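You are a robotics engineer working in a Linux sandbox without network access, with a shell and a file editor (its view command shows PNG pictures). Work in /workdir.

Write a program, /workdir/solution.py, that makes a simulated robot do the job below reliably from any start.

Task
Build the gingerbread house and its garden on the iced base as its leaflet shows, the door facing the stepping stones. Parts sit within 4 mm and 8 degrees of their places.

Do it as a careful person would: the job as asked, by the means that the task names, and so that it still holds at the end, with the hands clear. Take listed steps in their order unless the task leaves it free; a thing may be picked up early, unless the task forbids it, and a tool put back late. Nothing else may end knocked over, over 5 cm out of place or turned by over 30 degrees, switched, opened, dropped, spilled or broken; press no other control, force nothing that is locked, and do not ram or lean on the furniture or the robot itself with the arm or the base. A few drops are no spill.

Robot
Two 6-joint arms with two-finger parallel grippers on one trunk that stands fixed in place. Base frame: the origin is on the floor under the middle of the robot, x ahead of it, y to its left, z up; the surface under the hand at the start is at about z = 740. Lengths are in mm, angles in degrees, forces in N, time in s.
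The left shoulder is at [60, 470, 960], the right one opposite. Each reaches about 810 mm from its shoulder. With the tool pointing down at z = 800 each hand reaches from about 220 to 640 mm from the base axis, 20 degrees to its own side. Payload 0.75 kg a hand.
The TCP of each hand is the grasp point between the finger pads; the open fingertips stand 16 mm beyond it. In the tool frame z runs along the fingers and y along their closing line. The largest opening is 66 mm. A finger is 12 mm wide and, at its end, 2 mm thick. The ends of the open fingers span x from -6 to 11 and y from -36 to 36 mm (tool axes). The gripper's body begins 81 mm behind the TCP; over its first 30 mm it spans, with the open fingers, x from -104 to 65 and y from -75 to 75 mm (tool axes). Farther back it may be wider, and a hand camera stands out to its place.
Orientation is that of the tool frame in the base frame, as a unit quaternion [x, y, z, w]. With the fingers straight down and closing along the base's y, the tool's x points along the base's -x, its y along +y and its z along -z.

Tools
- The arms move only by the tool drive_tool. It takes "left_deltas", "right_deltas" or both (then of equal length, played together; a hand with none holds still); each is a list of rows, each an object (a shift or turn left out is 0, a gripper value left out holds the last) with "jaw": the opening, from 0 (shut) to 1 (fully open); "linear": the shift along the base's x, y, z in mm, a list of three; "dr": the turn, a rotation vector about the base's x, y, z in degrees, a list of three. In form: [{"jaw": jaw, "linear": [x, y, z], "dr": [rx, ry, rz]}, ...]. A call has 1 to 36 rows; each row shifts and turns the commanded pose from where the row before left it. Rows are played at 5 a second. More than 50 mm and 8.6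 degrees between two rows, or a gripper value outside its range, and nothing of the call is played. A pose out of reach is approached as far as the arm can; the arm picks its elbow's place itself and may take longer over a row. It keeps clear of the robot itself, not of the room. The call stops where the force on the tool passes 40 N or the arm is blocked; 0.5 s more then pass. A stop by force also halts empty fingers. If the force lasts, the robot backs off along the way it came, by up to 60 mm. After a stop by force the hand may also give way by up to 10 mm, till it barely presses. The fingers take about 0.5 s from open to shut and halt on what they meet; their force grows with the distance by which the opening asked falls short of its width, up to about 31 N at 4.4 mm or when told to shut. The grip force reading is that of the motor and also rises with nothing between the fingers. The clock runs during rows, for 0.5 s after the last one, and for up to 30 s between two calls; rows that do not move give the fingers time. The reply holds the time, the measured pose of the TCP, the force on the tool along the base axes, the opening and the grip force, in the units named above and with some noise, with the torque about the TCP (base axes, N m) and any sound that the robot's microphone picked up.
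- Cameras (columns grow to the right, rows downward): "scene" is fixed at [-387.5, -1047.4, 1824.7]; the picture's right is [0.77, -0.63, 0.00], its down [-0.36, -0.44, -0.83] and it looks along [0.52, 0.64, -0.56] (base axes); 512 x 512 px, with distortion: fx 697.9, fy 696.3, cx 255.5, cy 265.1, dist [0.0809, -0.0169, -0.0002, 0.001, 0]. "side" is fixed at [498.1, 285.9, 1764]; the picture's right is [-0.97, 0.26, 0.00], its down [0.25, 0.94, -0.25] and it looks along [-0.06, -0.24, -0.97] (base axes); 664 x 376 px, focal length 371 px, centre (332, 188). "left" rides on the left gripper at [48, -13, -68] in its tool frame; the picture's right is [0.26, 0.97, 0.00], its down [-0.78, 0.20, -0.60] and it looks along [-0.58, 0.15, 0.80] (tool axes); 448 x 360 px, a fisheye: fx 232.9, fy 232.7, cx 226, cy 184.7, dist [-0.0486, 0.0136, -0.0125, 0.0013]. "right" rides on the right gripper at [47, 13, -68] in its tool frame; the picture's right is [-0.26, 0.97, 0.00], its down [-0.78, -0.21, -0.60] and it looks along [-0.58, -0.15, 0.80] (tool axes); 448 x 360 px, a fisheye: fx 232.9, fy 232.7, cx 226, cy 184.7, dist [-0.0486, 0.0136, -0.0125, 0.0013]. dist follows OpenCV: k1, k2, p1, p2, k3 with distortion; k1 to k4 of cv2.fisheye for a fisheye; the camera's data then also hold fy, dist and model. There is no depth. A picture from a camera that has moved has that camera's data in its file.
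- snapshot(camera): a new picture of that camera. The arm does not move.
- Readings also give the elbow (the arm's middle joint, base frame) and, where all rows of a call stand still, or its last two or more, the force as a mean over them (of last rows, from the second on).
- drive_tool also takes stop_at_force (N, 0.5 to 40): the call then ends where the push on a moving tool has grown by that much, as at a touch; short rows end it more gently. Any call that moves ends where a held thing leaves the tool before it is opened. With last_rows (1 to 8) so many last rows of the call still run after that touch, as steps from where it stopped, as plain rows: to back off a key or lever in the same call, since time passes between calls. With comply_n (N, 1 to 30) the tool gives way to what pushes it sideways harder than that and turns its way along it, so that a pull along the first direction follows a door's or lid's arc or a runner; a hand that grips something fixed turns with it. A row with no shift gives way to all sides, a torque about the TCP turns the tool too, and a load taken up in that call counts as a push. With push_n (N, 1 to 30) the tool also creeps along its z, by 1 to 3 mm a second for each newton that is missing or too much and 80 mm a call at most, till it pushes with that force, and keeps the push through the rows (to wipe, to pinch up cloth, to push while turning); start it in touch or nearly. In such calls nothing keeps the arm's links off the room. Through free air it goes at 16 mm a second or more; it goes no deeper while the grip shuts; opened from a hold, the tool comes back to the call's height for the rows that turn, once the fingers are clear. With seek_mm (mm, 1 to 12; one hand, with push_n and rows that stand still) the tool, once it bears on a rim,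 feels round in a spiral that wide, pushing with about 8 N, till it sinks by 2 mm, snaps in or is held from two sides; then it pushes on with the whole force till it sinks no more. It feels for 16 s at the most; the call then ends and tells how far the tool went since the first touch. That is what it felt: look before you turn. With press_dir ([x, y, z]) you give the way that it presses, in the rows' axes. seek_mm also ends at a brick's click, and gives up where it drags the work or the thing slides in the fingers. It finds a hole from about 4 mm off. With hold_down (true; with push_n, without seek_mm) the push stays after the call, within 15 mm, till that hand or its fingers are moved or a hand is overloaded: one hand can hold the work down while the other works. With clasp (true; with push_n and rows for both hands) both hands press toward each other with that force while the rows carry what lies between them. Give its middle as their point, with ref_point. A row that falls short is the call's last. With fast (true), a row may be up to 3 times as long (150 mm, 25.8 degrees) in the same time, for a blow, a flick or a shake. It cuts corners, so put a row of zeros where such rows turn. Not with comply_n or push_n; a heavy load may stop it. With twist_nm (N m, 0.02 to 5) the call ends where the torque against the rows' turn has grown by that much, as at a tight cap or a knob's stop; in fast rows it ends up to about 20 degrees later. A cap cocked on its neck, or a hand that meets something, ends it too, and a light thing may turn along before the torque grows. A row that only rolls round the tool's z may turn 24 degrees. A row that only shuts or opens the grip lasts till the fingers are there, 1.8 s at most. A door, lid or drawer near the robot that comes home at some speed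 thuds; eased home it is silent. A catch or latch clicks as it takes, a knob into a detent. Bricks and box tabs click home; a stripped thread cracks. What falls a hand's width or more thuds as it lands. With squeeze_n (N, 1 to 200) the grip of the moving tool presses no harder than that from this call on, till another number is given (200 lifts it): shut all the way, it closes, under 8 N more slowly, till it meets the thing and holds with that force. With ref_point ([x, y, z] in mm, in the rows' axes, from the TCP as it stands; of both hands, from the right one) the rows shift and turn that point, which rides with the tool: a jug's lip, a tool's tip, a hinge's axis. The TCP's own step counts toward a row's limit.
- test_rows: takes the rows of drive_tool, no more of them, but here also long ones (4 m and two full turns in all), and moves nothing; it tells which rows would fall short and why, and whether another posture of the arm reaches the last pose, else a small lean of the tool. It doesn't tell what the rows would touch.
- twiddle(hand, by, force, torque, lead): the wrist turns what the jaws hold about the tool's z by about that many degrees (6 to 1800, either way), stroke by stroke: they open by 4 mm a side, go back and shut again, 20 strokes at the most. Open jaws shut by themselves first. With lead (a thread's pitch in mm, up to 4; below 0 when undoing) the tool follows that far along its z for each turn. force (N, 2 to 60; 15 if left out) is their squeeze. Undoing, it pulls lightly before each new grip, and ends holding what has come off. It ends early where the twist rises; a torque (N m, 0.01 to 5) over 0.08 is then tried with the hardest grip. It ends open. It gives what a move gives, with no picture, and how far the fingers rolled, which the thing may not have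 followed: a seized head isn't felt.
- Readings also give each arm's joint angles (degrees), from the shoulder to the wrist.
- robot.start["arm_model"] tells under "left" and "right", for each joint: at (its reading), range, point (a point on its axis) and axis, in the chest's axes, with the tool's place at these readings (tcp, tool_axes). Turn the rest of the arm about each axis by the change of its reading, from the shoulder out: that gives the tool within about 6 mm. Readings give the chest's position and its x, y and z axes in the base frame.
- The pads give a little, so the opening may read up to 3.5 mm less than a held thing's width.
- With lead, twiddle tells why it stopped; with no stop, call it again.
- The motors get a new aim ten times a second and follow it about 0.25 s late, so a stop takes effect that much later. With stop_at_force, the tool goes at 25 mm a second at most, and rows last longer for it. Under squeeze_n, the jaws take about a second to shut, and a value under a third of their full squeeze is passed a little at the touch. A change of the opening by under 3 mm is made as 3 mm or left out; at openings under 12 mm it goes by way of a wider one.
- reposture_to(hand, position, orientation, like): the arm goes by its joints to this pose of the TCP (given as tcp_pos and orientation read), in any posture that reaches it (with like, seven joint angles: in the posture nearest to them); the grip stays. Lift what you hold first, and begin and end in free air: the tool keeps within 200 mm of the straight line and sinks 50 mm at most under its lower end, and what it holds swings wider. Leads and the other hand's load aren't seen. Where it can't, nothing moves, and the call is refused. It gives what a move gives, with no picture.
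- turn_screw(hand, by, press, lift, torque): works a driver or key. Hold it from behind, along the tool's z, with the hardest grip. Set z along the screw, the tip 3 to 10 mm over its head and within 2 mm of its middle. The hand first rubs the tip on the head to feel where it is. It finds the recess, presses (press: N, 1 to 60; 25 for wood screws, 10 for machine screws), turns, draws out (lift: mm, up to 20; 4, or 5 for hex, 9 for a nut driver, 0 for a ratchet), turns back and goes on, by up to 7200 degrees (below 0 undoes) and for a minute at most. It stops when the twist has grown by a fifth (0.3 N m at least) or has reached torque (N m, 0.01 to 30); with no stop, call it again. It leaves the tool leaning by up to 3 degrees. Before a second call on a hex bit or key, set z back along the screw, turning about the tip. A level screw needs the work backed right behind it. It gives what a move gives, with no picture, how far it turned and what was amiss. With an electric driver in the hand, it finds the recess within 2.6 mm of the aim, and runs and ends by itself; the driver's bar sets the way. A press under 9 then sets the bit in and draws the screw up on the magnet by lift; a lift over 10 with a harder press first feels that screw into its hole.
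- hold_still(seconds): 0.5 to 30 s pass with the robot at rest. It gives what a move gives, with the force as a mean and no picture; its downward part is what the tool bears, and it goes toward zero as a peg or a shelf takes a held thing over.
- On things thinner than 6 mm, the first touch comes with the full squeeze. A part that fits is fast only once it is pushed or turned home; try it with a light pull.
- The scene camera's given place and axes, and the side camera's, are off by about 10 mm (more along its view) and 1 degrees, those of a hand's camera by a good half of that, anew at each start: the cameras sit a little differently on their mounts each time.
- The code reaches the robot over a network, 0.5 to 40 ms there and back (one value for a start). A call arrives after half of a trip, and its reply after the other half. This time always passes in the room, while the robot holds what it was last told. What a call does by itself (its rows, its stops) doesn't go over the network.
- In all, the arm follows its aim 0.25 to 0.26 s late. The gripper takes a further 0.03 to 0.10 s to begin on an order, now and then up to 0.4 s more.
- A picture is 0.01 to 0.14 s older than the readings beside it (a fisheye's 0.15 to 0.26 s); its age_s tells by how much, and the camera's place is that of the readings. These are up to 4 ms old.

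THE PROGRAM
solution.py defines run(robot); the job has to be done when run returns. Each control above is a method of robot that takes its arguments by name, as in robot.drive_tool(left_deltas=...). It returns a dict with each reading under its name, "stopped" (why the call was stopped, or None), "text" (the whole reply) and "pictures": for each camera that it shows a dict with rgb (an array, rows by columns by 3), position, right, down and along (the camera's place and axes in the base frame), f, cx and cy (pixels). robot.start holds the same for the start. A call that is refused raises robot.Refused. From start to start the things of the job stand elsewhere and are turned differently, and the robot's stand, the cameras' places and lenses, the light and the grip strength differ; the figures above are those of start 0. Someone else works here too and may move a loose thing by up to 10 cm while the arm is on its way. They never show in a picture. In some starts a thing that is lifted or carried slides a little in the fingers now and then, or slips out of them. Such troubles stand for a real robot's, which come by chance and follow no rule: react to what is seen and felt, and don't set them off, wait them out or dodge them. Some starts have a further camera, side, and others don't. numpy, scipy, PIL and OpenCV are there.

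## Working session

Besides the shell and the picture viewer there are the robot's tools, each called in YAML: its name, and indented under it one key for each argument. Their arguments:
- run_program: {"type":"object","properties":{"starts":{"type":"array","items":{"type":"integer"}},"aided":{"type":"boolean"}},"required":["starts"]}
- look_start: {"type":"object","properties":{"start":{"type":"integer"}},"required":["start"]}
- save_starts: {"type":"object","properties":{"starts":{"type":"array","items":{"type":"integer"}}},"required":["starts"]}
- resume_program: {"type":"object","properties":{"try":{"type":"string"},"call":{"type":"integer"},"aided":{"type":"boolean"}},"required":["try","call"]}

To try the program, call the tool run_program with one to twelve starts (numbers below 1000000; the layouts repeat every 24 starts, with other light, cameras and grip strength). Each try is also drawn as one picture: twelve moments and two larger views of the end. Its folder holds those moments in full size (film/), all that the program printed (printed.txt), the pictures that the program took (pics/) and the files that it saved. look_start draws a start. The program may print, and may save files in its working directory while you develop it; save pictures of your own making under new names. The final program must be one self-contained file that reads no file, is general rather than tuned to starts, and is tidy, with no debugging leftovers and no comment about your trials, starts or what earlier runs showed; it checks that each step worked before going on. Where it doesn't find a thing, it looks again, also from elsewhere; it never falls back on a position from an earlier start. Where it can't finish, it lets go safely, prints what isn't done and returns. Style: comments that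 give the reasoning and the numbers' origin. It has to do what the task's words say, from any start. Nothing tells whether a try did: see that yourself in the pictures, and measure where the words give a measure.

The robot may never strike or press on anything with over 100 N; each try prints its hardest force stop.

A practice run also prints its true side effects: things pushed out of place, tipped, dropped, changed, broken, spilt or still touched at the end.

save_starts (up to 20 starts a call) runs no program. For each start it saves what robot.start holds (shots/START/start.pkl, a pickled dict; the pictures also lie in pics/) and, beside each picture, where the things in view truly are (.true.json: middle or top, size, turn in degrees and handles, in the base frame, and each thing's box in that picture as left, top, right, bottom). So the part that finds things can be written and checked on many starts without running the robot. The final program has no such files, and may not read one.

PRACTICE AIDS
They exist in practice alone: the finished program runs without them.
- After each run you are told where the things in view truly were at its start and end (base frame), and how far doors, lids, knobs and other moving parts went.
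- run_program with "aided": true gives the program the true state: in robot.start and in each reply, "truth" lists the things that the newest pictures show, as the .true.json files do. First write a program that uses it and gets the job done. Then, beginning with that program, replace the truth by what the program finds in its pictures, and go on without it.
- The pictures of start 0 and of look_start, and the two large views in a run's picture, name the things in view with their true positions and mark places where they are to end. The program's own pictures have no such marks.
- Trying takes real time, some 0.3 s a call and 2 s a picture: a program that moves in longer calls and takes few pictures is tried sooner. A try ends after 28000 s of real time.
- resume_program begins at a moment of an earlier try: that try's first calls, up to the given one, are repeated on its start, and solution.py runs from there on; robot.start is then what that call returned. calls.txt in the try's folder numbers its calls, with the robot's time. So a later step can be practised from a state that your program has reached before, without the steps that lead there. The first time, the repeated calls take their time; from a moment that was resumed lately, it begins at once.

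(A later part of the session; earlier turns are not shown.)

run_program:
  starts: [134,135,136,137,138,139,140,141,142,143]
  aided: true

```text
start 134: the program ran to its end; ended at 2215 s after 1546 calls; force stops 0; side effects: none; picture: runs/036_start134/film.png
truly, at the start (base frame, mm): iced base middle [538.0, 37.0, 749.0], turned -93.0 degrees; side wall middle [492.0, 326.0, 775.0], turned -77.0 degrees; footed tree half middle [402.0, 351.0, 779.0], turned -77.0 degrees; pointed tree half middle [423.0, 263.0, 782.0], turned -77.0 degrees; side wall middle [532.0, 335.0, 775.0], turned -77.0 degrees; footed tree half middle [463.0, 272.0, 779.0], turned -77.0 degrees; pointed tree half middle [442.0, 360.0, 782.0], turned -77.0 degrees; door gable middle [612.0, 354.0, 791.0], turned -77.0 degrees; window gable middle [572.0, 345.0, 791.0], turned -77.0 degrees; chocolate fence middle [358.0, 361.0, 764.0], turned -77.0 degrees; chocolate fence middle [373.0, 297.0, 764.0], turned -77.0 degrees; chocolate fence middle [388.0, 233.0, 764.0], turned -77.0 degrees; lollipop middle [369.0, -248.0, 747.0], turned 159.0 degrees; roof panel middle [251.0, -91.0, 755.0], turned -173.0 degrees; lollipop middle [545.0, -181.0, 747.0], turned 95.0 degrees; roof panel middle [683.0, -274.0, 755.0], turned -152.0 degrees
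truly, at the end (base frame, mm): iced base middle [324.0, 35.0, 749.0], turned -94.0 degrees; side wall middle [357.0, 110.0, 779.0], turned -5.0 degrees; footed tree half middle [373.0, -59.0, 782.0], turned 85.0 degrees; pointed tree half middle [299.0, -55.0, 795.0], turned -4.0 degrees; side wall middle [350.0, 26.0, 779.0], turned -5.0 degrees; footed tree half middle [299.0, -54.0, 782.0], turned -94.0 degrees; pointed tree half middle [374.0, -60.0, 795.0], turned 175.0 degrees; door gable middle [314.0, 70.0, 803.0], turned -94.0 degrees; window gable middle [394.0, 64.0, 803.0], turned -94.0 degrees; chocolate fence middle [236.0, -50.0, 768.0], turned 86.0 degrees; chocolate fence middle [240.0, 11.0, 768.0], turned -95.0 degrees; chocolate fence middle [253.0, 137.0, 773.0], turned 84.0 degrees; lollipop middle [279.0, 126.0, 776.0], turned 131.0 degrees; roof panel middle [350.0, 30.0, 832.0], turned -94.0 degrees; lollipop middle [271.0, 39.0, 776.0], turned 108.0 degrees; roof panel middle [356.0, 104.0, 832.0], turned 86.0 degrees
Looking again: the roof is no longer where it was.
The house and its garden are built.

start 135: the program ran to its end; ended at 2838 s after 2070 calls; force stops 0; side effects: none; picture: runs/036_start135/film.png
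truly, at the start (base frame, mm): iced base middle [531.0, -86.0, 749.0], turned 175.0 degrees; side wall middle [478.0, 223.0, 775.0], turned -84.0 degrees; footed tree half middle [392.0, 259.0, 779.0], turned -84.0 degrees; pointed tree half middle [401.0, 170.0, 782.0], turned -84.0 degrees; side wall middle [519.0, 227.0, 775.0], turned -84.0 degrees; footed tree half middle [442.0, 174.0, 779.0], turned -84.0 degrees; pointed tree half middle [433.0, 264.0, 782.0], turned -84.0 degrees; door gable middle [600.0, 236.0, 791.0], turned -84.0 degrees; window gable middle [560.0, 232.0, 791.0], turned -84.0 degrees; chocolate fence middle [349.0, 276.0, 764.0], turned -84.0 degrees; chocolate fence middle [356.0, 210.0, 764.0], turned -84.0 degrees; chocolate fence middle [363.0, 145.0, 764.0], turned -84.0 degrees; lollipop middle [292.0, -256.0, 747.0], turned 82.0 degrees; roof panel middle [589.0, -319.0, 755.0], turned 106.0 degrees; lollipop middle [215.0, -337.0, 747.0], turned 152.0 degrees; roof panel middle [758.0, -368.0, 755.0], turned 167.0 degrees
truly, at the end (base frame, mm): iced base middle [356.0, -10.0, 749.0], turned 174.0 degrees; side wall middle [346.0, -38.0, 779.0], turned -96.0 degrees; footed tree half middle [261.0, -57.0, 782.0], turned 174.0 degrees; pointed tree half middle [270.0, 16.0, 795.0], turned -96.0 degrees; side wall middle [429.0, -47.0, 779.0], turned -97.0 degrees; footed tree half middle [269.0, 16.0, 782.0], turned -6.0 degrees; pointed tree half middle [260.0, -58.0, 795.0], turned 84.0 degrees; door gable middle [391.0, -2.0, 803.0], turned -6.0 degrees; window gable middle [382.0, -82.0, 803.0], turned -6.0 degrees; chocolate fence middle [273.0, 79.0, 768.0], turned 174.0 degrees; chocolate fence middle [335.0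, 73.0, 768.0], turned -6.0 degrees; chocolate fence middle [459.0, 60.0, 768.0], turned 174.0 degrees; lollipop middle [446.0, 35.0, 776.0], turned -6.0 degrees; roof panel middle [350.0, -40.0, 832.0], turned 174.0 degrees; lollipop middle [358.0, 39.0, 776.0], turned 84.0 degrees; roof panel middle [424.0, -44.0, 832.0], turned -6.0 degrees
Looking again: the base is no longer where it was.
Looking again: the fence does not go in.
The lollipop is not at its place.
The house and its garden are built.

start 136: the program ran to its end; ended at 2403 s after 1689 calls; force stops 0; side effects: none; picture: runs/036_start136/film.png
truly, at the start (base frame, mm): iced base middle [632.0, -109.0, 749.0], turned -96.0 degrees; side wall middle [566.0, 185.0, 775.0], turned -86.0 degrees; footed tree half middle [482.0, 224.0, 779.0], turned -86.0 degrees; pointed tree half middle [487.0, 135.0, 782.0], turned -86.0 degrees; side wall middle [607.0, 187.0, 775.0], turned -86.0 degrees; footed tree half middle [528.0, 137.0, 779.0], turned -86.0 degrees; pointed tree half middle [523.0, 227.0, 782.0], turned -86.0 degrees; door gable middle [689.0, 192.0, 791.0], turned -86.0 degrees; window gable middle [648.0, 190.0, 791.0], turned -86.0 degrees; chocolate fence middle [439.0, 243.0, 764.0], turned -86.0 degrees; chocolate fence middle [444.0, 177.0, 764.0], turned -86.0 degrees; chocolate fence middle [448.0, 111.0, 764.0], turned -86.0 degrees; lollipop middle [308.0, -168.0, 747.0], turned -97.0 degrees; roof panel middle [610.0, -433.0, 755.0], turned 89.0 degrees; lollipop middle [425.0, -163.0, 747.0], turned 28.0 degrees; roof panel middle [770.0, -415.0, 755.0], turned 165.0 degrees
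truly, at the end (base frame, mm): iced base middle [335.0, -86.0, 749.0], turned -99.0 degrees; side wall middle [375.0, -15.0, 779.0], turned -9.0 degrees; footed tree half middle [303.0, -173.0, 782.0], turned 81.0 degrees; pointed tree half middle [303.0, -172.0, 795.0], turned -9.0 degrees; side wall middle [362.0, -98.0, 779.0], turned -9.0 degrees; footed tree half middle [379.0, -184.0, 782.0], turned -99.0 degrees; pointed tree half middle [379.0, -183.0, 795.0], turned 171.0 degrees; door gable middle [329.0, -51.0, 803.0], turned -99.0 degrees; window gable middle [408.0, -64.0, 803.0], turned -99.0 degrees; chocolate fence middle [242.0, -166.0, 768.0], turned 82.0 degrees; chocolate fence middle [270.0, 19.0, 768.0], turned 81.0 degrees; chocolate fence middle [251.0, -104.0, 768.0], turned -99.0 degrees; lollipop middle [283.0, -79.0, 776.0], turned 64.0 degrees; roof panel middle [362.0, -94.0, 832.0], turned -99.0 degrees; lollipop middle [296.0, 7.0, 776.0], turned 95.0 degrees; roof panel middle [377.0, -21.0, 832.0], turned 81.0 degrees
Looking again: the right arm did not get there: it lags.
The house and its garden are built.

start 137: the program ran to its end; ended at 1893 s after 1358 calls; force stops 0; side effects: none; picture: runs/036_start137/film.png
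truly, at the start (base frame, mm): iced base middle [537.0, 42.0, 749.0], turned -89.0 degrees; side wall middle [507.0, 317.0, 775.0], turned -88.0 degrees; footed tree half middle [423.0, 358.0, 779.0], turned -88.0 degrees; pointed tree half middle [427.0, 268.0, 782.0], turned -88.0 degrees; side wall middle [548.0, 318.0, 775.0], turned -88.0 degrees; footed tree half middle [468.0, 270.0, 779.0], turned -88.0 degrees; pointed tree half middle [464.0, 360.0, 782.0], turned -88.0 degrees; door gable middle [630.0, 322.0, 791.0], turned -88.0 degrees; window gable middle [589.0, 320.0, 791.0], turned -88.0 degrees; chocolate fence middle [382.0, 377.0, 764.0], turned -88.0 degrees; chocolate fence middle [384.0, 311.0, 764.0], turned -88.0 degrees; chocolate fence middle [387.0, 245.0, 764.0], turned -88.0 degrees; lollipop middle [345.0, -9.0, 747.0], turned 55.0 degrees; roof panel middle [549.0, -207.0, 755.0], turned 18.0 degrees; lollipop middle [674.0, -70.0, 747.0], turned 19.0 degrees; roof panel middle [658.0, -200.0, 755.0], turned 0.0 degrees
truly, at the end (base frame, mm): iced base middle [319.0, 35.0, 749.0], turned -93.0 degrees; side wall middle [350.0, 110.0, 779.0], turned -3.0 degrees; footed tree half middle [297.0, -54.0, 782.0], turned 87.0 degrees; pointed tree half middle [298.0, -55.0, 795.0], turned -1.0 degrees; side wall middle [346.0, 26.0, 779.0], turned -3.0 degrees; footed tree half middle [372.0, -58.0, 782.0], turned -93.0 degrees; pointed tree half middle [372.0, -59.0, 795.0], turned 177.0 degrees; door gable middle [309.0, 70.0, 803.0], turned -93.0 degrees; window gable middle [389.0, 66.0, 803.0], turned -93.0 degrees; chocolate fence middle [233.0, -53.0, 768.0], turned 87.0 degrees; chocolate fence middle [236.0, 8.0, 768.0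], turned -93.0 degrees; chocolate fence middle [242.0, 133.0, 768.0], turned 87.0 degrees; lollipop middle [271.0, 124.0, 776.0], turned 132.0 degrees; roof panel middle [346.0, 31.0, 832.0], turned -93.0 degrees; lollipop middle [266.0, 37.0, 776.0], turned 118.0 degrees; roof panel middle [349.0, 105.0, 832.0], turned 87.0 degrees
The house and its garden are built.

start 138: the program ran to its end; ended at 1958 s after 1374 calls; force stops 0; side effects: none; picture: runs/036_start138/film.png
truly, at the start (base frame, mm): iced base middle [535.0, -165.0, 749.0], turned -90.0 degrees; side wall middle [517.0, 110.0, 775.0], turned -88.0 degrees; footed tree half middle [433.0, 152.0, 779.0], turned -88.0 degrees; pointed tree half middle [437.0, 62.0, 782.0], turned -88.0 degrees; side wall middle [558.0, 112.0, 775.0], turned -88.0 degrees; footed tree half middle [478.0, 64.0, 779.0], turned -88.0 degrees; pointed tree half middle [474.0, 153.0, 782.0], turned -88.0 degrees; door gable middle [640.0, 116.0, 791.0], turned -88.0 degrees; window gable middle [599.0, 114.0, 791.0], turned -88.0 degrees; chocolate fence middle [391.0, 171.0, 764.0], turned -88.0 degrees; chocolate fence middle [394.0, 105.0, 764.0], turned -88.0 degrees; chocolate fence middle [397.0, 39.0, 764.0], turned -88.0 degrees; lollipop middle [666.0, -254.0, 748.0], turned 133.0 degrees; roof panel middle [319.0, -243.0, 755.0], turned -55.0 degrees; lollipop middle [362.0, -71.0, 747.0], turned 159.0 degrees; roof panel middle [586.0, -468.0, 755.0], turned 51.0 degrees
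truly, at the end (base frame, mm): iced base middle [535.0, -165.0, 749.0], turned -90.0 degrees; side wall middle [563.0, -88.0, 779.0], turned 180.0 degrees; footed tree half middle [518.0, -255.0, 782.0], turned -90.0 degrees; pointed tree half middle [592.0, -254.0, 795.0], turned 180.0 degrees; side wall middle [563.0, -172.0, 779.0], turned 180.0 degrees; footed tree half middle [592.0, -254.0, 782.0], turned -90.0 degrees; pointed tree half middle [519.0, -254.0, 795.0], turned -1.0 degrees; door gable middle [523.0, -130.0, 803.0], turned -90.0 degrees; window gable middle [604.0, -130.0, 803.0], turned -90.0 degrees; chocolate fence middle [454.0, -257.0, 768.0], turned -90.0 degrees; chocolate fence middle [454.0, -195.0, 768.0], turned -90.0 degrees; chocolate fence middle [454.0, -69.0, 768.0], turned 90.0 degrees; lollipop middle [485.0, -168.0, 776.0], turned 90.0 degrees; roof panel middle [562.0, -167.0, 832.0], turned -90.0 degrees; lollipop middle [483.0, -78.0, 776.0], turned 90.0 degrees; roof panel middle [563.0, -93.0, 832.0], turned 90.0 degrees
The house and its garden are built.

start 139: the program ran to its end; ended at 2912 s after 2038 calls; force stops 0; side effects: none; picture: runs/036_start139/film.png
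truly, at the start (base frame, mm): iced base middle [536.0, -48.0, 749.0], turned -90.0 degrees; side wall middle [497.0, 226.0, 775.0], turned -88.0 degrees; footed tree half middle [413.0, 269.0, 779.0], turned -88.0 degrees; pointed tree half middle [416.0, 179.0, 782.0], turned -88.0 degrees; side wall middle [538.0, 227.0, 775.0], turned -88.0 degrees; footed tree half middle [457.0, 180.0, 779.0], turned -88.0 degrees; pointed tree half middle [454.0, 270.0, 782.0], turned -88.0 degrees; door gable middle [620.0, 230.0, 791.0], turned -88.0 degrees; window gable middle [579.0, 228.0, 791.0], turned -88.0 degrees; chocolate fence middle [372.0, 289.0, 764.0], turned -88.0 degrees; chocolate fence middle [374.0, 223.0, 764.0], turned -88.0 degrees; chocolate fence middle [375.0, 157.0, 764.0], turned -88.0 degrees; lollipop middle [339.0, -2.0, 747.0], turned 7.0 degrees; roof panel middle [217.0, -300.0, 755.0], turned 176.0 degrees; lollipop middle [392.0, -105.0, 747.0], turned -109.0 degrees; roof panel middle [764.0, -339.0, 755.0], turned -47.0 degrees
truly, at the end (base frame, mm): iced base middle [331.0, -27.0, 749.0], turned -94.0 degrees; side wall middle [364.0, 48.0, 779.0], turned -4.0 degrees; footed tree half middle [308.0, -115.0, 782.0], turned -94.0 degrees; pointed tree half middle [383.0, -120.0, 795.0], turned 176.0 degrees; side wall middle [358.0, -36.0, 779.0], turned -4.0 degrees; footed tree half middle [382.0, -120.0, 782.0], turned -95.0 degrees; pointed tree half middle [308.0, -115.0, 795.0], turned 176.0 degrees; door gable middle [322.0, 8.0, 803.0], turned -94.0 degrees; window gable middle [401.0, 2.0, 803.0], turned -94.0 degrees; chocolate fence middle [245.0, -114.0, 768.0], turned 86.0 degrees; chocolate fence middle [256.0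, 74.0, 768.0], turned 86.0 degrees; chocolate fence middle [248.0, -51.0, 768.0], turned -94.0 degrees; lollipop middle [286.0, 64.0, 776.0], turned 131.0 degrees; roof panel middle [358.0, -32.0, 832.0], turned -94.0 degrees; lollipop middle [279.0, -27.0, 776.0], turned 154.0 degrees; roof panel middle [363.0, 42.0, 832.0], turned 86.0 degrees
The stem is not at its place.
The house and its garden are built.

start 140: the program ran to its end; ended at 2570 s after 1858 calls; force stops 0; side effects: none; picture: runs/036_start140/film.png
truly, at the start (base frame, mm): iced base middle [538.0, -41.0, 749.0], turned -3.0 degrees; side wall middle [509.0, 231.0, 775.0], turned -87.0 degrees; footed tree half middle [424.0, 272.0, 779.0], turned -87.0 degrees; pointed tree half middle [429.0, 182.0, 782.0], turned -87.0 degrees; side wall middle [550.0, 233.0, 775.0], turned -87.0 degrees; footed tree half middle [470.0, 184.0, 779.0], turned -87.0 degrees; pointed tree half middle [465.0, 274.0, 782.0], turned -87.0 degrees; door gable middle [631.0, 238.0, 791.0], turned -87.0 degrees; window gable middle [591.0, 236.0, 791.0], turned -87.0 degrees; chocolate fence middle [382.0, 290.0, 764.0], turned -87.0 degrees; chocolate fence middle [386.0, 225.0, 764.0], turned -87.0 degrees; chocolate fence middle [389.0, 159.0, 764.0], turned -87.0 degrees; lollipop middle [445.0, -438.0, 747.0], turned -68.0 degrees; roof panel middle [528.0, -313.0, 755.0], turned -9.0 degrees; lollipop middle [482.0, -183.0, 747.0], turned 65.0 degrees; roof panel middle [638.0, -279.0, 755.0], turned -7.0 degrees
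truly, at the end (base frame, mm): iced base middle [359.0, -6.0, 749.0], turned -3.0 degrees; side wall middle [284.0, 27.0, 779.0], turned -93.0 degrees; footed tree half middle [448.0, -29.0, 782.0], turned -3.0 degrees; pointed tree half middle [449.0, -30.0, 795.0], turned -93.0 degrees; side wall middle [367.0, 23.0, 779.0], turned -93.0 degrees; footed tree half middle [452.0, 45.0, 782.0], turned -3.0 degrees; pointed tree half middle [453.0, 45.0, 795.0], turned -93.0 degrees; door gable middle [324.0, -15.0, 803.0], turned -3.0 degrees; window gable middle [328.0, 65.0, 803.0], turned -3.0 degrees; chocolate fence middle [206.0, 162.0, 759.0], turned 175.0 degrees; chocolate fence middle [260.0, -81.0, 768.0], turned 177.0 degrees; chocolate fence middle [384.0, -88.0, 768.0], turned -3.0 degrees; lollipop middle [271.0, -55.0, 776.0], turned 160.0 degrees; roof panel middle [363.0, 22.0, 833.0], turned -3.0 degrees; lollipop middle [358.0, -58.0, 776.0], turned 131.0 degrees; roof panel middle [289.0, 27.0, 833.0], turned 177.0 degrees
The roof is not at its place.
Looking again: the fence was missed.
Looking again: the left arm did not get there: stopped in row 1 (right hand): the held thing left the tool; the commanded pose is now the measured one.
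Looking again: the fence is no longer where it was.
Looking again: the fence was missed.
Looking again: the fence was missed.
Looking again: the fence is no longer where it was.

start 141: the program ran to its end; ended at 2276 s after 1682 calls; force stops 0; side effects: none; picture: runs/036_start141/film.png
truly, at the start (base frame, mm): iced base middle [538.0, 41.0, 749.0], turned -88.0 degrees; side wall middle [524.0, 330.0, 775.0], turned -101.0 degrees; footed tree half middle [452.0, 390.0, 779.0], turned -101.0 degrees; pointed tree half middle [435.0, 302.0, 782.0], turned -101.0 degrees; side wall middle [564.0, 322.0, 775.0], turned -101.0 degrees; footed tree half middle [475.0, 294.0, 779.0], turned -101.0 degrees; pointed tree half middle [493.0, 382.0, 782.0], turned -101.0 degrees; door gable middle [645.0, 306.0, 791.0], turned -101.0 degrees; window gable middle [605.0, 314.0, 791.0], turned -101.0 degrees; chocolate fence middle [416.0, 418.0, 764.0], turned -101.0 degrees; chocolate fence middle [403.0, 354.0, 764.0], turned -101.0 degrees; chocolate fence middle [391.0, 289.0, 764.0], turned -101.0 degrees; lollipop middle [592.0, -307.0, 747.0], turned -123.0 degrees; roof panel middle [586.0, -182.0, 755.0], turned -1.0 degrees; lollipop middle [385.0, -70.0, 747.0], turned -176.0 degrees; roof panel middle [711.0, -262.0, 755.0], turned -153.0 degrees
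truly, at the end (base frame, mm): iced base middle [337.0, 76.0, 749.0], turned -92.0 degrees; side wall middle [368.0, 150.0, 779.0], turned 178.0 degrees; footed tree half middle [390.0, -16.0, 782.0], turned 88.0 degrees; pointed tree half middle [316.0, -11.0, 795.0], turned 178.0 degrees; side wall middle [364.0, 68.0, 779.0], turned -2.0 degrees; footed tree half middle [317.0, -12.0, 782.0], turned 88.0 degrees; pointed tree half middle [389.0, -15.0, 795.0], turned 178.0 degrees; door gable middle [325.0, 110.0, 803.0], turned 88.0 degrees; window gable middle [406.0, 107.0, 803.0], turned -92.0 degrees; chocolate fence middle [252.0, -13.0, 768.0], turned 88.0 degrees; chocolate fence middle [255.0, 49.0, 768.0], turned -92.0 degrees; chocolate fence middle [260.0, 174.0, 768.0], turned 87.0 degrees; lollipop middle [286.0, 78.0, 776.0], turned 133.0 degrees; roof panel middle [363.0, 72.0, 832.0], turned -92.0 degrees; lollipop middle [287.0, 163.0, 776.0], turned 155.0 degrees; roof panel middle [367.0, 146.0, 832.0], turned 88.0 degrees
The house and its garden are built.

start 142: the program ran to its end; ended at 1988 s after 1400 calls; force stops 0; side effects: none; picture: runs/036_start142/film.png
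truly, at the start (base frame, mm): iced base middle [539.0, 89.0, 749.0], turned -86.0 degrees; side wall middle [510.0, 388.0, 775.0], turned -84.0 degrees; footed tree half middle [424.0, 423.0, 779.0], turned -84.0 degrees; pointed tree half middle [434.0, 334.0, 782.0], turned -84.0 degrees; side wall middle [551.0, 392.0, 775.0], turned -84.0 degrees; footed tree half middle [474.0, 339.0, 779.0], turned -84.0 degrees; pointed tree half middle [464.0, 428.0, 782.0], turned -84.0 degrees; door gable middle [632.0, 402.0, 791.0], turned -84.0 degrees; window gable middle [592.0, 397.0, 791.0], turned -84.0 degrees; chocolate fence middle [380.0, 440.0, 764.0], turned -84.0 degrees; chocolate fence middle [388.0, 374.0, 764.0], turned -84.0 degrees; chocolate fence middle [395.0, 308.0, 764.0], turned -84.0 degrees; lollipop middle [351.0, 58.0, 747.0], turned 127.0 degrees; roof panel middle [569.0, -147.0, 755.0], turned 8.0 degrees; lollipop middle [344.0, -17.0, 747.0], turned -28.0 degrees; roof panel middle [749.0, -218.0, 755.0], turned 23.0 degrees
truly, at the end (base frame, mm): iced base middle [346.0, 87.0, 749.0], turned -90.0 degrees; side wall middle [373.0, 164.0, 779.0], turned -180.0 degrees; footed tree half middle [329.0, -3.0, 782.0], turned 90.0 degrees; pointed tree half middle [329.0, -3.0, 795.0], turned -175.0 degrees; side wall middle [374.0, 80.0, 779.0], turned 0.0 degrees; footed tree half middle [403.0, -2.0, 782.0], turned 90.0 degrees; pointed tree half middle [403.0, -3.0, 795.0], turned -180.0 degrees; door gable middle [334.0, 122.0, 803.0], turned 90.0 degrees; window gable middle [414.0, 122.0, 803.0], turned 90.0 degrees; chocolate fence middle [266.0, -5.0, 768.0], turned -90.0 degrees; chocolate fence middle [266.0, 56.0,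 768.0], turned -90.0 degrees; chocolate fence middle [265.0, 180.0, 772.0], turned 89.0 degrees; lollipop middle [295.0, 174.0, 776.0], turned 0.0 degrees; roof panel middle [374.0, 85.0, 832.0], turned -90.0 degrees; lollipop middle [292.0, 84.0, 776.0], turned 135.0 degrees; roof panel middle [374.0, 159.0, 832.0], turned 90.0 degrees
Looking again: the roof is no longer where it was.
The house and its garden are built.

start 143: the program ran to its end; ended at 2240 s after 1586 calls; force stops 0; side effects: none; picture: runs/036_start143/film.png
truly, at the start (base frame, mm): iced base middle [563.0, -21.0, 749.0], turned -92.0 degrees; side wall middle [494.0, 272.0, 775.0], turned -89.0 degrees; footed tree half middle [412.0, 316.0, 779.0], turned -89.0 degrees; pointed tree half middle [413.0, 226.0, 782.0], turned -89.0 degrees; side wall middle [535.0, 273.0, 775.0], turned -89.0 degrees; footed tree half middle [454.0, 227.0, 779.0], turned -89.0 degrees; pointed tree half middle [453.0, 317.0, 782.0], turned -89.0 degrees; door gable middle [617.0, 274.0, 791.0], turned -89.0 degrees; window gable middle [576.0, 274.0, 791.0], turned -89.0 degrees; chocolate fence middle [370.0, 336.0, 764.0], turned -89.0 degrees; chocolate fence middle [371.0, 270.0, 764.0], turned -89.0 degrees; chocolate fence middle [373.0, 204.0, 764.0], turned -89.0 degrees; lollipop middle [341.0, -261.0, 747.0], turned 160.0 degrees; roof panel middle [313.0, -36.0, 755.0], turned 11.0 degrees; lollipop middle [404.0, 59.0, 747.0], turned 170.0 degrees; roof panel middle [661.0, -279.0, 755.0], turned -13.0 degrees
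truly, at the end (base frame, mm): iced base middle [363.0, 10.0, 749.0], turned -100.0 degrees; side wall middle [405.0, 81.0, 779.0], turned -10.0 degrees; footed tree half middle [329.0, -75.0, 782.0], turned 79.0 degrees; pointed tree half middle [329.0, -75.0, 795.0], turned 170.0 degrees; side wall middle [390.0, -2.0, 779.0], turned -11.0 degrees; footed tree half middle [404.0, -89.0, 782.0], turned -100.0 degrees; pointed tree half middle [404.0, -89.0, 795.0], turned -9.0 degrees; door gable middle [358.0, 46.0, 803.0], turned -101.0 degrees; window gable middle [437.0, 32.0, 803.0], turned -100.0 degrees; chocolate fence middle [267.0, -66.0, 768.0], turned 80.0 degrees; chocolate fence middle [278.0, -5.0, 768.0], turned -100.0 degrees; chocolate fence middle [300.0, 117.0, 768.0], turned 80.0 degrees; lollipop middle [312.0, 19.0, 776.0], turned 80.0 degrees; roof panel middle [392.0, 2.0, 832.0], turned -101.0 degrees; lollipop middle [325.0, 105.0, 776.0], turned 35.0 degrees; roof panel middle [404.0, 75.0, 832.0], turned 79.0 degrees
Looking again: the right hand has lost its load.
The house and its garden are built.
```

```bash
cd /workdir && ls runs/036_start134 | head -30 && cat tmp/ts.py && cat tmp/data.py && cat tmp/tr.py && cat tmp/nt.sh
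```

```text
calls.txt
film
film.png
log_0000.pkl
log_0062.pkl
log_0125.pkl
log_0191.pkl
log_0254.pkl
log_0340.pkl
note.txt
pics
printed.txt
solution.py
"ts.py RUN [starts]: true places of the built parts against their seats, the first time each is believed seated and at the end"
from data import *
import sys,glob
def offsets(run,pick=-1):
    L=raw(run); last={}; out={}
    for v in L['views']:
        tr=v['truth'] or []; base=[t for t in tr if 'base' in t['name']]
        if not base: continue
        G=flat(*base[0]['centre'][:2],base[0]['yaw'],TABLE)
        for t in tr:
            k=NAMES.get(t['name'])
            for n,(kind,seat) in enumerate(PARTS):
                if kind==k:
                    d=apply(inverse(G),t['centre'])-Thing(kind,seat).centre
                    if norm(d)<12 and not any(h and a==k for a,_,_,h in v['things']): out.setdefault(n,[]).append(d)
    return out
if __name__=='__main__':
  for run in sys.argv[1:]:
    o=offsets(run); print(run[-3:],' '.join('%s%s'%(PARTS[n][0][0],o[n][-1].round().astype(int)) for n in sorted(o)).replace('[ ','[').replace('  ',' '))
from vt1 import *
import glob
def raw(run):
    P=[pickle.load(open(f,'rb')) for f in sorted(glob.glob(f'/workdir/runs/{run}/log*.pkl'))]
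    return {k:sum((p[k] for p in P),[]) for k in ('views','moves')}
def load(path):
    L=raw(path); out=[]
    for d in L['views']:
        p={**d['pic'],'rgb':cv2.imdecode(d['pic']['rgb'],1)}
        v=View(p,d['pose'],d['hands']); v.balance=d['balance']; v.d=d; out.append(v)
    return out,L
def label(im,t):
    im=np.ascontiguousarray(im); cv2.putText(im,str(t),(4,14),0,.5,(0,255,255),1,cv2.LINE_AA); return im
def bgr(v): return np.uint8(v.rgb[...,::-1])
NAMES={'iced base':'base','side wall':'wall','footed tree half':'footed tree','pointed tree half':'pointed tree','door gable':'door gable','window gable':'window gable','chocolate fence':'fence','lollipop':'lollipop','roof panel':'roof','meringue stalk':'stem'}
def true_things(tr,G=np.eye(4)):
    out=[]
    for t in tr:
        k=NAMES[t['name']]; th=Thing(k,np.eye(4)); th.raw=t
        th.pose=G@flat(*t['centre'][:2],t['yaw'],t['centre'][2])@shift(*-th.middle); out.append(th)
    return out
def start_truth(k):
    import glob
    best={}
    for f in glob.glob(f'/workdir/shots/{k%24}/pics/*.true.json'):
        T=json.load(open(f))['things']
        if len(T)>len(best): best=T
    return best
def scene(run,k):
    V,L=load(f'{run}_start{k}'); tr=start_truth(k); mine=[t for t in V[-1].d['things'] if t[0]=='base'][0][1]
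    G=mine@inverse(true_things(tr)[0].pose); return V,true_things(tr,G),G
def recal(V):
    "early views get the final calibration"
    for v in V:
        last=[w for w in V if w.d['arm']==v.d['arm']][-1].d
        v.pose=Chain(v.d['arm']).forward(v.d['reading']+last['zero'])@last['mount']; v.balance=last['balance']
def mosaic(views,level=TABLE,cell=1.6,others=(),f=lambda v:v.rgb[...,::-1]):
    xs,ys=span(150,860,cell),span(-600,560,cell)
    ground=np.stack(np.broadcast_arrays(xs[::-1,None],ys[::-1],level),-1); tot=1e-9; acc=0
    for v in views:
        c=ground[::4,::4]; w=((v.eye[2]-level)*250/norm(c-v.eye)**2)**4*v.shows(c.reshape(-1,3),others).reshape(c.shape[:2])
        w,px=(cv2.warpAffine(np.float32(a),np.eye(2,3)*4,ground.shape[1::-1],borderMode=cv2.BORDER_REPLICATE) for a in (w,v.project(c)))
        w=w**2; tot=tot+w[...,None]; acc=acc+w[...,None]*sample(np.ascontiguousarray(f(v)),px)
    return np.uint8(acc/tot)
STEM={k:(860-2*(y-356*(k//3)),560-2*(x-581*(k%3))) for k,(x,y) in enumerate([(441,189),(883,237),(1419,286),(406,459),(1010,438),(1560,603),(285,986),(1045,823),(1614,964),(452,1331),(1016,1172),(1578,1318)])}
def zoom(v,im,P,r=20,k=4):
    p=v.project(np.array([P],float))[0]; return cv2.resize(cv2.getRectSubPix(im,(2*r,2*r),(float(p[0]),float(p[1]))),None,fx=k,fy=k,interpolation=cv2.INTER_NEAREST)
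"tr.py RUN name-part... : the true path of things, in the base's frame, wherever it changes"
from data import *
import sys
L=raw(sys.argv[1]); seen={}; G=None
lo,hi=(int(x) for x in sys.argv[2].split(':'))
for i,v in enumerate(L['views']):
    tr=v['truth'] or []; base=[t for t in tr if 'base' in t['name']]
    if base:
        G=flat(*base[0]['centre'][:2],base[0]['yaw'],TABLE); c=np.r_[base[0]['centre'][:2],base[0]['yaw']]
        if norm(c-seen.get('B',0*c))>2.5 and lo<=i<=hi: print(i,int(v['t']),'BASE',c)
        if norm(c-seen.get('B',0*c))>2.5: seen['B']=c
    for t in tr:
        if G is not None and any(a in t['name'] for a in sys.argv[3:]):
            p=apply(inverse(G),t['centre']); old=seen.setdefault(t['name'],[])
            if all(norm(p-o)>2.2 for o in old[-4:]):
                old.append(p)
                if lo<=i<=hi and norm(p[:2])<150: print(i,int(v['t']),v['arm'][0],t['name'],p.round().astype(int),'yaw',t['yaw'],'tilt',t.get('tilt'),'held',[a for a,_,_,h in v['things'] if h])
#!/bin/bash
# nt.sh RUN_startK from to : condensed note
grep -v '\]     aim' /workdir/runs/$1/note.txt | awk -v a=${2:-0} -v b=${3:-9999} '{l=$0; sub(/^\[ */,"",l); split(l,f,/[ \]]+/); if(f[3]>=a&&f[3]<=b) print}' | sed -E 's/^\[ *[0-9]+ +([0-9]+) +([0-9]+)\]/\1 v\2/; s/ +/ /g; s/\[ /[/g; s/ \]/]/g; s/\.( |\])/\1/g' | cut -c1-${W:-170}
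```

```bash
cd /workdir && tail -60 runs/036_start134/note.txt | cut -c1-200; echo ======; tail -50 runs/036_start142/note.txt | cut -c1-200
```

```text
[4094 2079 346] lower fence left tilt 1 slack 31
[4097 2081 346]     aim [-2.2 -0.  25. ] err [-0.2  0.3  0.2  0.1  0.1  0.1]
[4099 2083 346]     aim [-2.2 -0.  16. ] err [ 0.3 -0.3 -0.6 -0.2 -0.1 -0.3]
[4103 2085 346]     aim [-2.2 -0.   9. ] err [-1.2 -0.7 -0.9 -0.1  0.2  0.1]
[4108 2086 348]   gauge v2  try0 m0.46 n77 [ 0.2 -0.7 -1.   1.9  1.3 -0. ] AT [-0.2  0.3  7.1  2.4 -4.4  0.1]
[4119 2092 350]   gauge v2  try1 m0.44 n93 [-2.9 -1.2 -1.   2.5 11.3  0.5] 
[4120 2092 350] lower fence left tilt 8 slack 26
[4124 2095 350]     aim [-2.4 -0.3 25. ] err [-0.8 -0.4 -4.4 -0.3  0.3  0.1]
[4127 2096 350]     aim [-2.4 -0.3 16. ] err [-2.4 -0.7 -2.3 -0.2  0.4  0. ]
[4136 2100 350]     aim [-2.4 -0.3  9. ] err [ 1.3 -0.7  1.6 -0.1 -0.2 -0.1]
[4142 2101 352]   gauge v2  try0 m0.45 n87 [ 0.2 -0.7  0.4  2.1 -0.8  0.4] AT [-1.3 -0.4 10.9  0.5  8.9 -0.2]
[4150 2104 352]     aim [ 2.1 -0.3  9. ] err [-2.6 -0.   0.7 -0.2  0.2  0.2]
[4158 2107 352]     aim [ 1.8 -0.3  5. ] err [-2.  -0.2 -1.5 -0.2  0.5  0.4]
[4165 2108 354]   gauge v2  try0 m0.57 n75 [ 0.3 -0.6  0.1 -0.3 -0.4  0.5] AT [-0.3  0.9  3.4  2.4  0.1 -0. ]
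[4177 2110 354]     aim [-0.2 -0.3 -2. ] err [-0.2  0.6  3.   0.1  0.1  0.1]
[4186 2112 356]   gauge v2  try0 m0.56 n69 [ 0.1 -0.6 -0.5 -0.5  0.7  0.5] AT [-0.8  0.4  1.5  0.3  0.8  0.1]
[4204 2120 358] verify SEATED fence [246.  12. 768.]m0.60 n112 [-0.3  0.2  0.3  0.7  0.2 -0.4]
[4212 2126 359] inspect fence [361. 363. 764.]m0.77 n75 [-1.   0.2 -0.7  0.5  0.2 -0.5]
[4221 2134 360]   pregrasp m0.75 n45 [-0.8 -1.3  0.4 -2.1 -0.2  0.6]
[4230 2143 360]   closed 5.1/6 force 23.8 [-0.2  0.3  0.6 -0.1 -0.   0.2]
[4234 2146 361]   gauge v1  try0 m0.57 n38 [ 0.7 -0.1 -0.8  0.4  1.6  0.4] 
[4234 2146 361] pick True fence [360. 363. 787.] left tilt 10 gap 5.1 slack 35
[4249 2156 362]   gauge v1  try0 m0.81 n35 [-0.2  0.1  0.8 -0.  -0.7  0.7] 
[4266 2165 364]   gauge v2  try0 m0.67 n97 [ 0.5 -0.6 -1.2  0.5 -0.   0.6] 
[4266 2165 364] lower fence left tilt 11 slack 26
[4269 2168 364]     aim [-2.2 -0.  25. ] err [ 2.6  1.6 -5.   0.2 -0.6 -0. ]
[4273 2170 364]     aim [-2.2 -0.  16. ] err [-0.4 -0.7  1.6 -0.1  0.2  0.2]
[4278 2172 364]     aim [-2.2 -0.   9. ] err [ 1.7  1.1 -0.3  0.2 -0.4 -0.2]
[4285 2173 366] sight_base m0.58 n87 [-0.2  0.1  0.3] | m0.56 n18 [-0.6  0.4 -0. ] | m0.64 n59 [ 0.  -0.6  0.3]
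[4285 2173 366]   gauge v2  try0 m0.62 n84 [-0.6 -0.6  0.4 -0.3  0.1  0.6] AT [-1.4  0.6  8.8 -0.5  8.8  0. ]
[4294 2176 366]     aim [2.3 0.  9. ] err [-2.   1.  -0.6  0.   0.1 -0.4]
[4303 2178 366]     aim [2. 0. 5.] err [-1.4  1.3  2.   0.1  0.1 -0.2]
[4310 2179 368] sight_base m0.66 n84 [-0.2  0.4  0.3] | m0.69 n26 [-0.2  0.2  0.4] | m0.65 n59 [ 0.2 -0.3  0.4]
[4310 2179 368]   gauge v2  try0 m0.70 n70 [ 0.8 -0.5 -0.2 -0.  -0.1  0.6] AT [ 0.8  0.8  7.2  0.4  0.1 -0.1]
[4320 2182 368]     aim [ 0.  0. -2.] err [-0.  -0.5  2.4  0.1  0.   0.2]
[4326 2183 370] sight_base m0.63 n86 [0.1 0.1 0.3] | m0.75 n28 [-0.2  0.1  0.4] | m0.60 n59 [ 0.4 -0.6  0.3]
[4327 2183 370]   gauge v2  try0 m0.73 n65 [-0.2 -0.3  0.3 -0.4 -0.1  0.6] AT [-0.1 -0.5  0.2 -0.2  0.   0.1]
[4339 2190 372] sight_base m0.68 n110 [-0.1 -0.3  0.3] | m0.76 n28 [-0.2  0.4  0.3] | m0.66 n59 [ 0.2 -0.5  0.3]
[4340 2190 372] verify SEATED fence [242. -50. 768.]m0.62 n118 [-0.1 -0.8  0.1 -0.6 -0.1  0.3]
[4359 2205 375] verify SEATED fence [247.  11. 768.]m0.69 n137 [ 0.1  0.4 -0.5  1.  -0.1  0. ]
[4359 2205 375] verify SEATED fence [243. -50. 768.]m0.74 n153 [ 0.2 -0.6  0.  -0.2 -0.1  0.9]
[4359 2205 375] verify SEATED fence [255. 136. 768.]m0.50 n89 [ 0.8 -0.9  0.4  6.1 -0.1 -0.9]
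[4359 2205 375] verify SEATED cap [280.  -4. 788.]m0.86 n106 [-0.1  0.4  0.6  0.1  0.4  0.4]
[4359 2205 375] verify SEATED lollipop [278.  37. 776.]m0.87 n179 [-1.4  3.7  0.1 -2.7 -1.7 -0.1]
[4359 2205 375] verify SEATED lollipop [284. 124. 776.]m0.76 n111 [ 2.   3.7 -0.1  1.5 -1.3 -0.3]
[4360 2205 375] verify SEATED stem [280.  -4. 766.]m0.64 n51 [-0.1  0.5 -0.1  0.  -0.   0. ]
[4360 2205 375] verify SEATED pointed tree [306. -53. 795.]m0.66 n188 [ 0.9 -1.4  0.3  0.  -0.1  0.2]
[4360 2205 375] verify SEATED pointed tree [381. -58. 795.]m0.72 n207 [-0.1  0.5  0.5 -0.6 -0.3 -0.2]
[4360 2205 375] verify SEATED footed tree [381. -58. 782.]m0.58 n164 [ 0.3  0.8  0.6  1.1 -0.3 -0.3]
[4360 2205 375] verify SEATED footed tree [306. -53. 782.]m0.57 n155 [-0.   0.5  1.  -1.6  0.7 -0.1]
[4360 2205 375] verify SEATED candy stick [360.  69. 858.]m0.72 n196 [ 0.6  0.6 -0.9  0.   0.2  0.4]
[4360 2205 375] verify SEATED roof [358.  31. 834.]m0.87 n485 [-1.  -1.3 -0.1 -0.1 -0.1  0.1]
[4360 2205 375] verify SEATED roof [363. 106. 834.]m0.88 n185 [-1.3  0.  -0.   0.5  0.2 -0.1]
[4361 2205 375] verify SEATED door gable [320.  72. 803.]m0.48 n124 [ 0.6  0.5  0.2  0.2 -0.2 -0.1]
[4361 2205 375] verify SEATED window gable [400.  66. 803.]m0.65 n79 [ 0.3 -0.4  0.2 -1.1 -0.2  0.1]
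[4361 2205 375] verify SEATED wall [363. 111. 779.]m0.73 n26 [-0.3 -0.2  0.   0.9 -0.2 -1.2]
[4361 2205 375] verify SEATED wall [357.  27. 779.]m0.65 n108 [-0.  -0.4  0.  -0.2 -0.3 -1. ]
[4361 2205 375] review done
[4370 2215 375] TODO []
[4370 2215 375] end; waited 3960 cpu 265 calls 1546 rss 431
======
[3602 1869 310]     aim [-2.3  0.   9. ] err [ 0.5 -0.9  2.3 -0.1  0.3  0.2]
[3612 1871 310]     aim [-2.  0.  5.] err [ 1.3 -0.4 -2.   0.  -0.3  0.1]
[3624 1873 312]   gauge v2  try0 m0.54 n69 [ 0.9  0.1  0.2 -0.8  2.3  0.3] AT [ 2.8  0.2  4.2  0.8 -5.6  0.3]
[3643 1876 312]     aim [-0. -0. -2.] err [ 0.3 -0.9  2.4 -0.1 -0.1 -0. ]
[3656 1878 314]   gauge v2  try0 m0.61 n65 [-0.8  0.   0.6 -0.2  1.   0. ] AT [-0.1 -0.4 -0.   0.6 -1.1 -0.1]
[3686 1885 316] verify SEATED fence [261.  56. 768.]m0.56 n121 [ 1.9 -0.6  0.  -0.3  0.1  0.1]
[3696 1892 317] inspect fence [376. 440. 764.]m0.87 n74 [ 0.8 -1.8  0.1  0.1 -0.4  1. ]
[3704 1896 318]   pregrasp m0.86 n64 [ 3.2  0.4  0.7 -1.   0.3  0.3]
[3719 1907 318]   closed 5.2/6 force 25.5 [-0.2 -0.3  1.3  0.1  0.2 -0.2]
[3726 1910 319]   gauge v1  try0 m0.67 n40 [-4.3  0.4  0.7 -1.2 -0.7  0.4] 
[3726 1910 319] pick True fence [375. 439. 787.] left tilt 1 gap 5.2 slack 31
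[3741 1916 320]   gauge v1  try0 m0.70 n41 [ 1.   0.  -1.7  0.   2.  -0. ] 
[3774 1932 322] sight_base m0.86 n105 [0.6 1.1 0.2] | m0.70 n39 [ 0.  -0.1  0.3] | m0.83 n83 [0.  0.  0.4]
[3774 1932 322]   gauge v2  try0 m0.72 n104 [ 1.  -0.1 -0.3  1.   0.4 -0.1] 
[3774 1932 322] lower fence left tilt 1 slack 27
[3778 1934 322]     aim [-2.2 -0.  25. ] err [ 1.4  1.7 -5.2  0.2 -0.5 -0.2]
[3782 1936 322]     aim [-2.2 -0.  16. ] err [ 0.8  1.3  0.7  0.1 -0.1 -0. ]
[3794 1939 322]     aim [-2.2 -0.   9. ] err [-0.2  0.  -0.3  0.1  0.2  0. ]
[3802 1940 324] sight_base m0.73 n99 [-0.5  0.4  0.2] | m0.67 n31 [ 0.1 -0.   0. ] | m0.76 n71 [0.2 0.3 0.6]
[3802 1940 324]   gauge v2  try0 m0.66 n90 [-0.2  0.1 -0.2 -0.   0.7 -0.3] AT [-1.9 -0.5  8.3 -0.8  8.6  0.2]
[3814 1943 324]     aim [ 2.3 -0.   9. ] err [-1.3 -0.7 -0.9 -0.1  0.3  0.2]
[3830 1945 324]     aim [2. 0. 5.] err [-0.1  0.6  1.3 -0.1  0.1  0.1]
[3842 1947 326] sight_base m0.75 n92 [0.2 0.3 0.3] | m0.56 n24 [0.  0.  0.2] | m0.76 n70 [ 0.2 -0.   0.5]
[3842 1947 326]   gauge v2  try0 m0.68 n80 [-0.1  0.1  0.3 -0.5 -1.4 -0.1] AT [ 0.7  0.3  6.2 -0.5  1.5  0. ]
[3855 1949 326]     aim [-0. -0. -2.] err [-0.3 -0.1  2.2 -0.1  0.   0.1]
[3859 1951 328] sight_base m0.72 n98 [-0.2 -0.2  0. ] | m0.56 n29 [ 0.1 -0.  -0.3] | m0.80 n70 [0.2 0.6 0.5]
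[3859 1951 328]   gauge v2  try0 m0.71 n76 [ 0.   0.2 -0.4 -0.5  0.2 -0.3] AT [-0.2 -0.6  0.5 -0.2 -0.1  0.1]
[3872 1958 330] sight_base m0.72 n117 [0. 0. 0.] | m0.59 n51 [ 0.1 -0.1  0. ] | m0.81 n71 [0.2 0.6 0.5]
[3873 1958 330] verify SEATED fence [261.  -6. 768.]m0.72 n136 [-0.5 -0.6  0.2 -0.4  0.  -0.1]
[3895 1972 333] verify SEATED fence [262.  -6. 768.]m0.72 n158 [-0.6 -0.7 -0.1 -0.3  0.2  0.5]
[3896 1972 333] verify SEATED fence [261.  56. 768.]m0.68 n124 [-0.1 -0.1 -0.6  0.8 -0.1  0.4]
[3896 1972 333] verify SEATED fence [260. 181. 768.]m0.52 n102 [ 2.2  0.8  0.3  1.2  0.5 -1.1]
[3896 1972 333] verify SEATED cap [295.  43. 788.]m0.93 n105 [ 0.5 -0.1  0.5  0.  -0.3 -0.1]
[3896 1972 333] verify SEATED lollipop [289. 171. 776.]m0.67 n127 [ 2.5  2.8  0.3 -1.   4.  -0.3]
[3904 1978 334] verify SEATED lollipop [290.  85. 776.]m0.51 n132 [-3.9 -2.3  0.6  1.2 -3.7  0.5]
[3904 1978 334] verify SEATED stem [295.  44. 766.]m0.64 n54 [ 0.8 -0.1 -0.1 -0.   0.1  0. ]
[3905 1978 334] verify SEATED pointed tree [400.  -2. 795.]m0.67 n186 [-1.1 -0.7  0.6 -0.2  0.1  0.9]
[3905 1978 334] verify SEATED pointed tree [325.  -3. 795.]m0.66 n209 [ 0.5 -1.4  0.7 -1.1 -0.   3.8]
[3905 1978 334] verify SEATED footed tree [325.  -3. 783.]m0.58 n163 [ 0.4  0.3  1.   0.1  0.2 -0.7]
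[3905 1978 334] verify SEATED footed tree [400.  -2. 783.]m0.63 n167 [-0.1 -0.3  0.6 -0.1  0.  -0.5]
[3905 1978 334] verify SEATED candy stick [369. 123. 858.]m0.73 n200 [-0.5  0.7 -0.8 -0.   0.2  0.4]
[3905 1978 334] verify SEATED roof [370.  85. 834.]m0.86 n502 [-0.2 -1.5 -0.  -0.1  0.1  0.1]
[3906 1978 334] verify SEATED roof [369. 160. 834.]m0.78 n218 [ 0.1  0.1  0.2  0.   0.3 -0.2]
[3906 1978 334] verify SEATED door gable [329. 122. 803.]m0.51 n160 [ 0.6 -0.1  0.2 -0.1 -0.2 -0.1]
[3906 1978 334] verify SEATED window gable [409. 123. 803.]m0.65 n57 [ 0.7  0.1  0.4  0.1 -0.2  0.1]
[3907 1978 334] verify SEATED wall [369. 165. 779.]m0.62 n42 [-0.3 -0.3  0.1  1.4  0.1 -0.3]
[3907 1978 334] verify SEATED wall [370.  81. 779.]m0.62 n106 [ 0.1  0.1 -0.1 -0.8  0.2  0.3]
[3907 1978 334] review done
[3916 1988 334] TODO []
[3916 1988 334] end; waited 3551 cpu 235 calls 1400 rss 450
```

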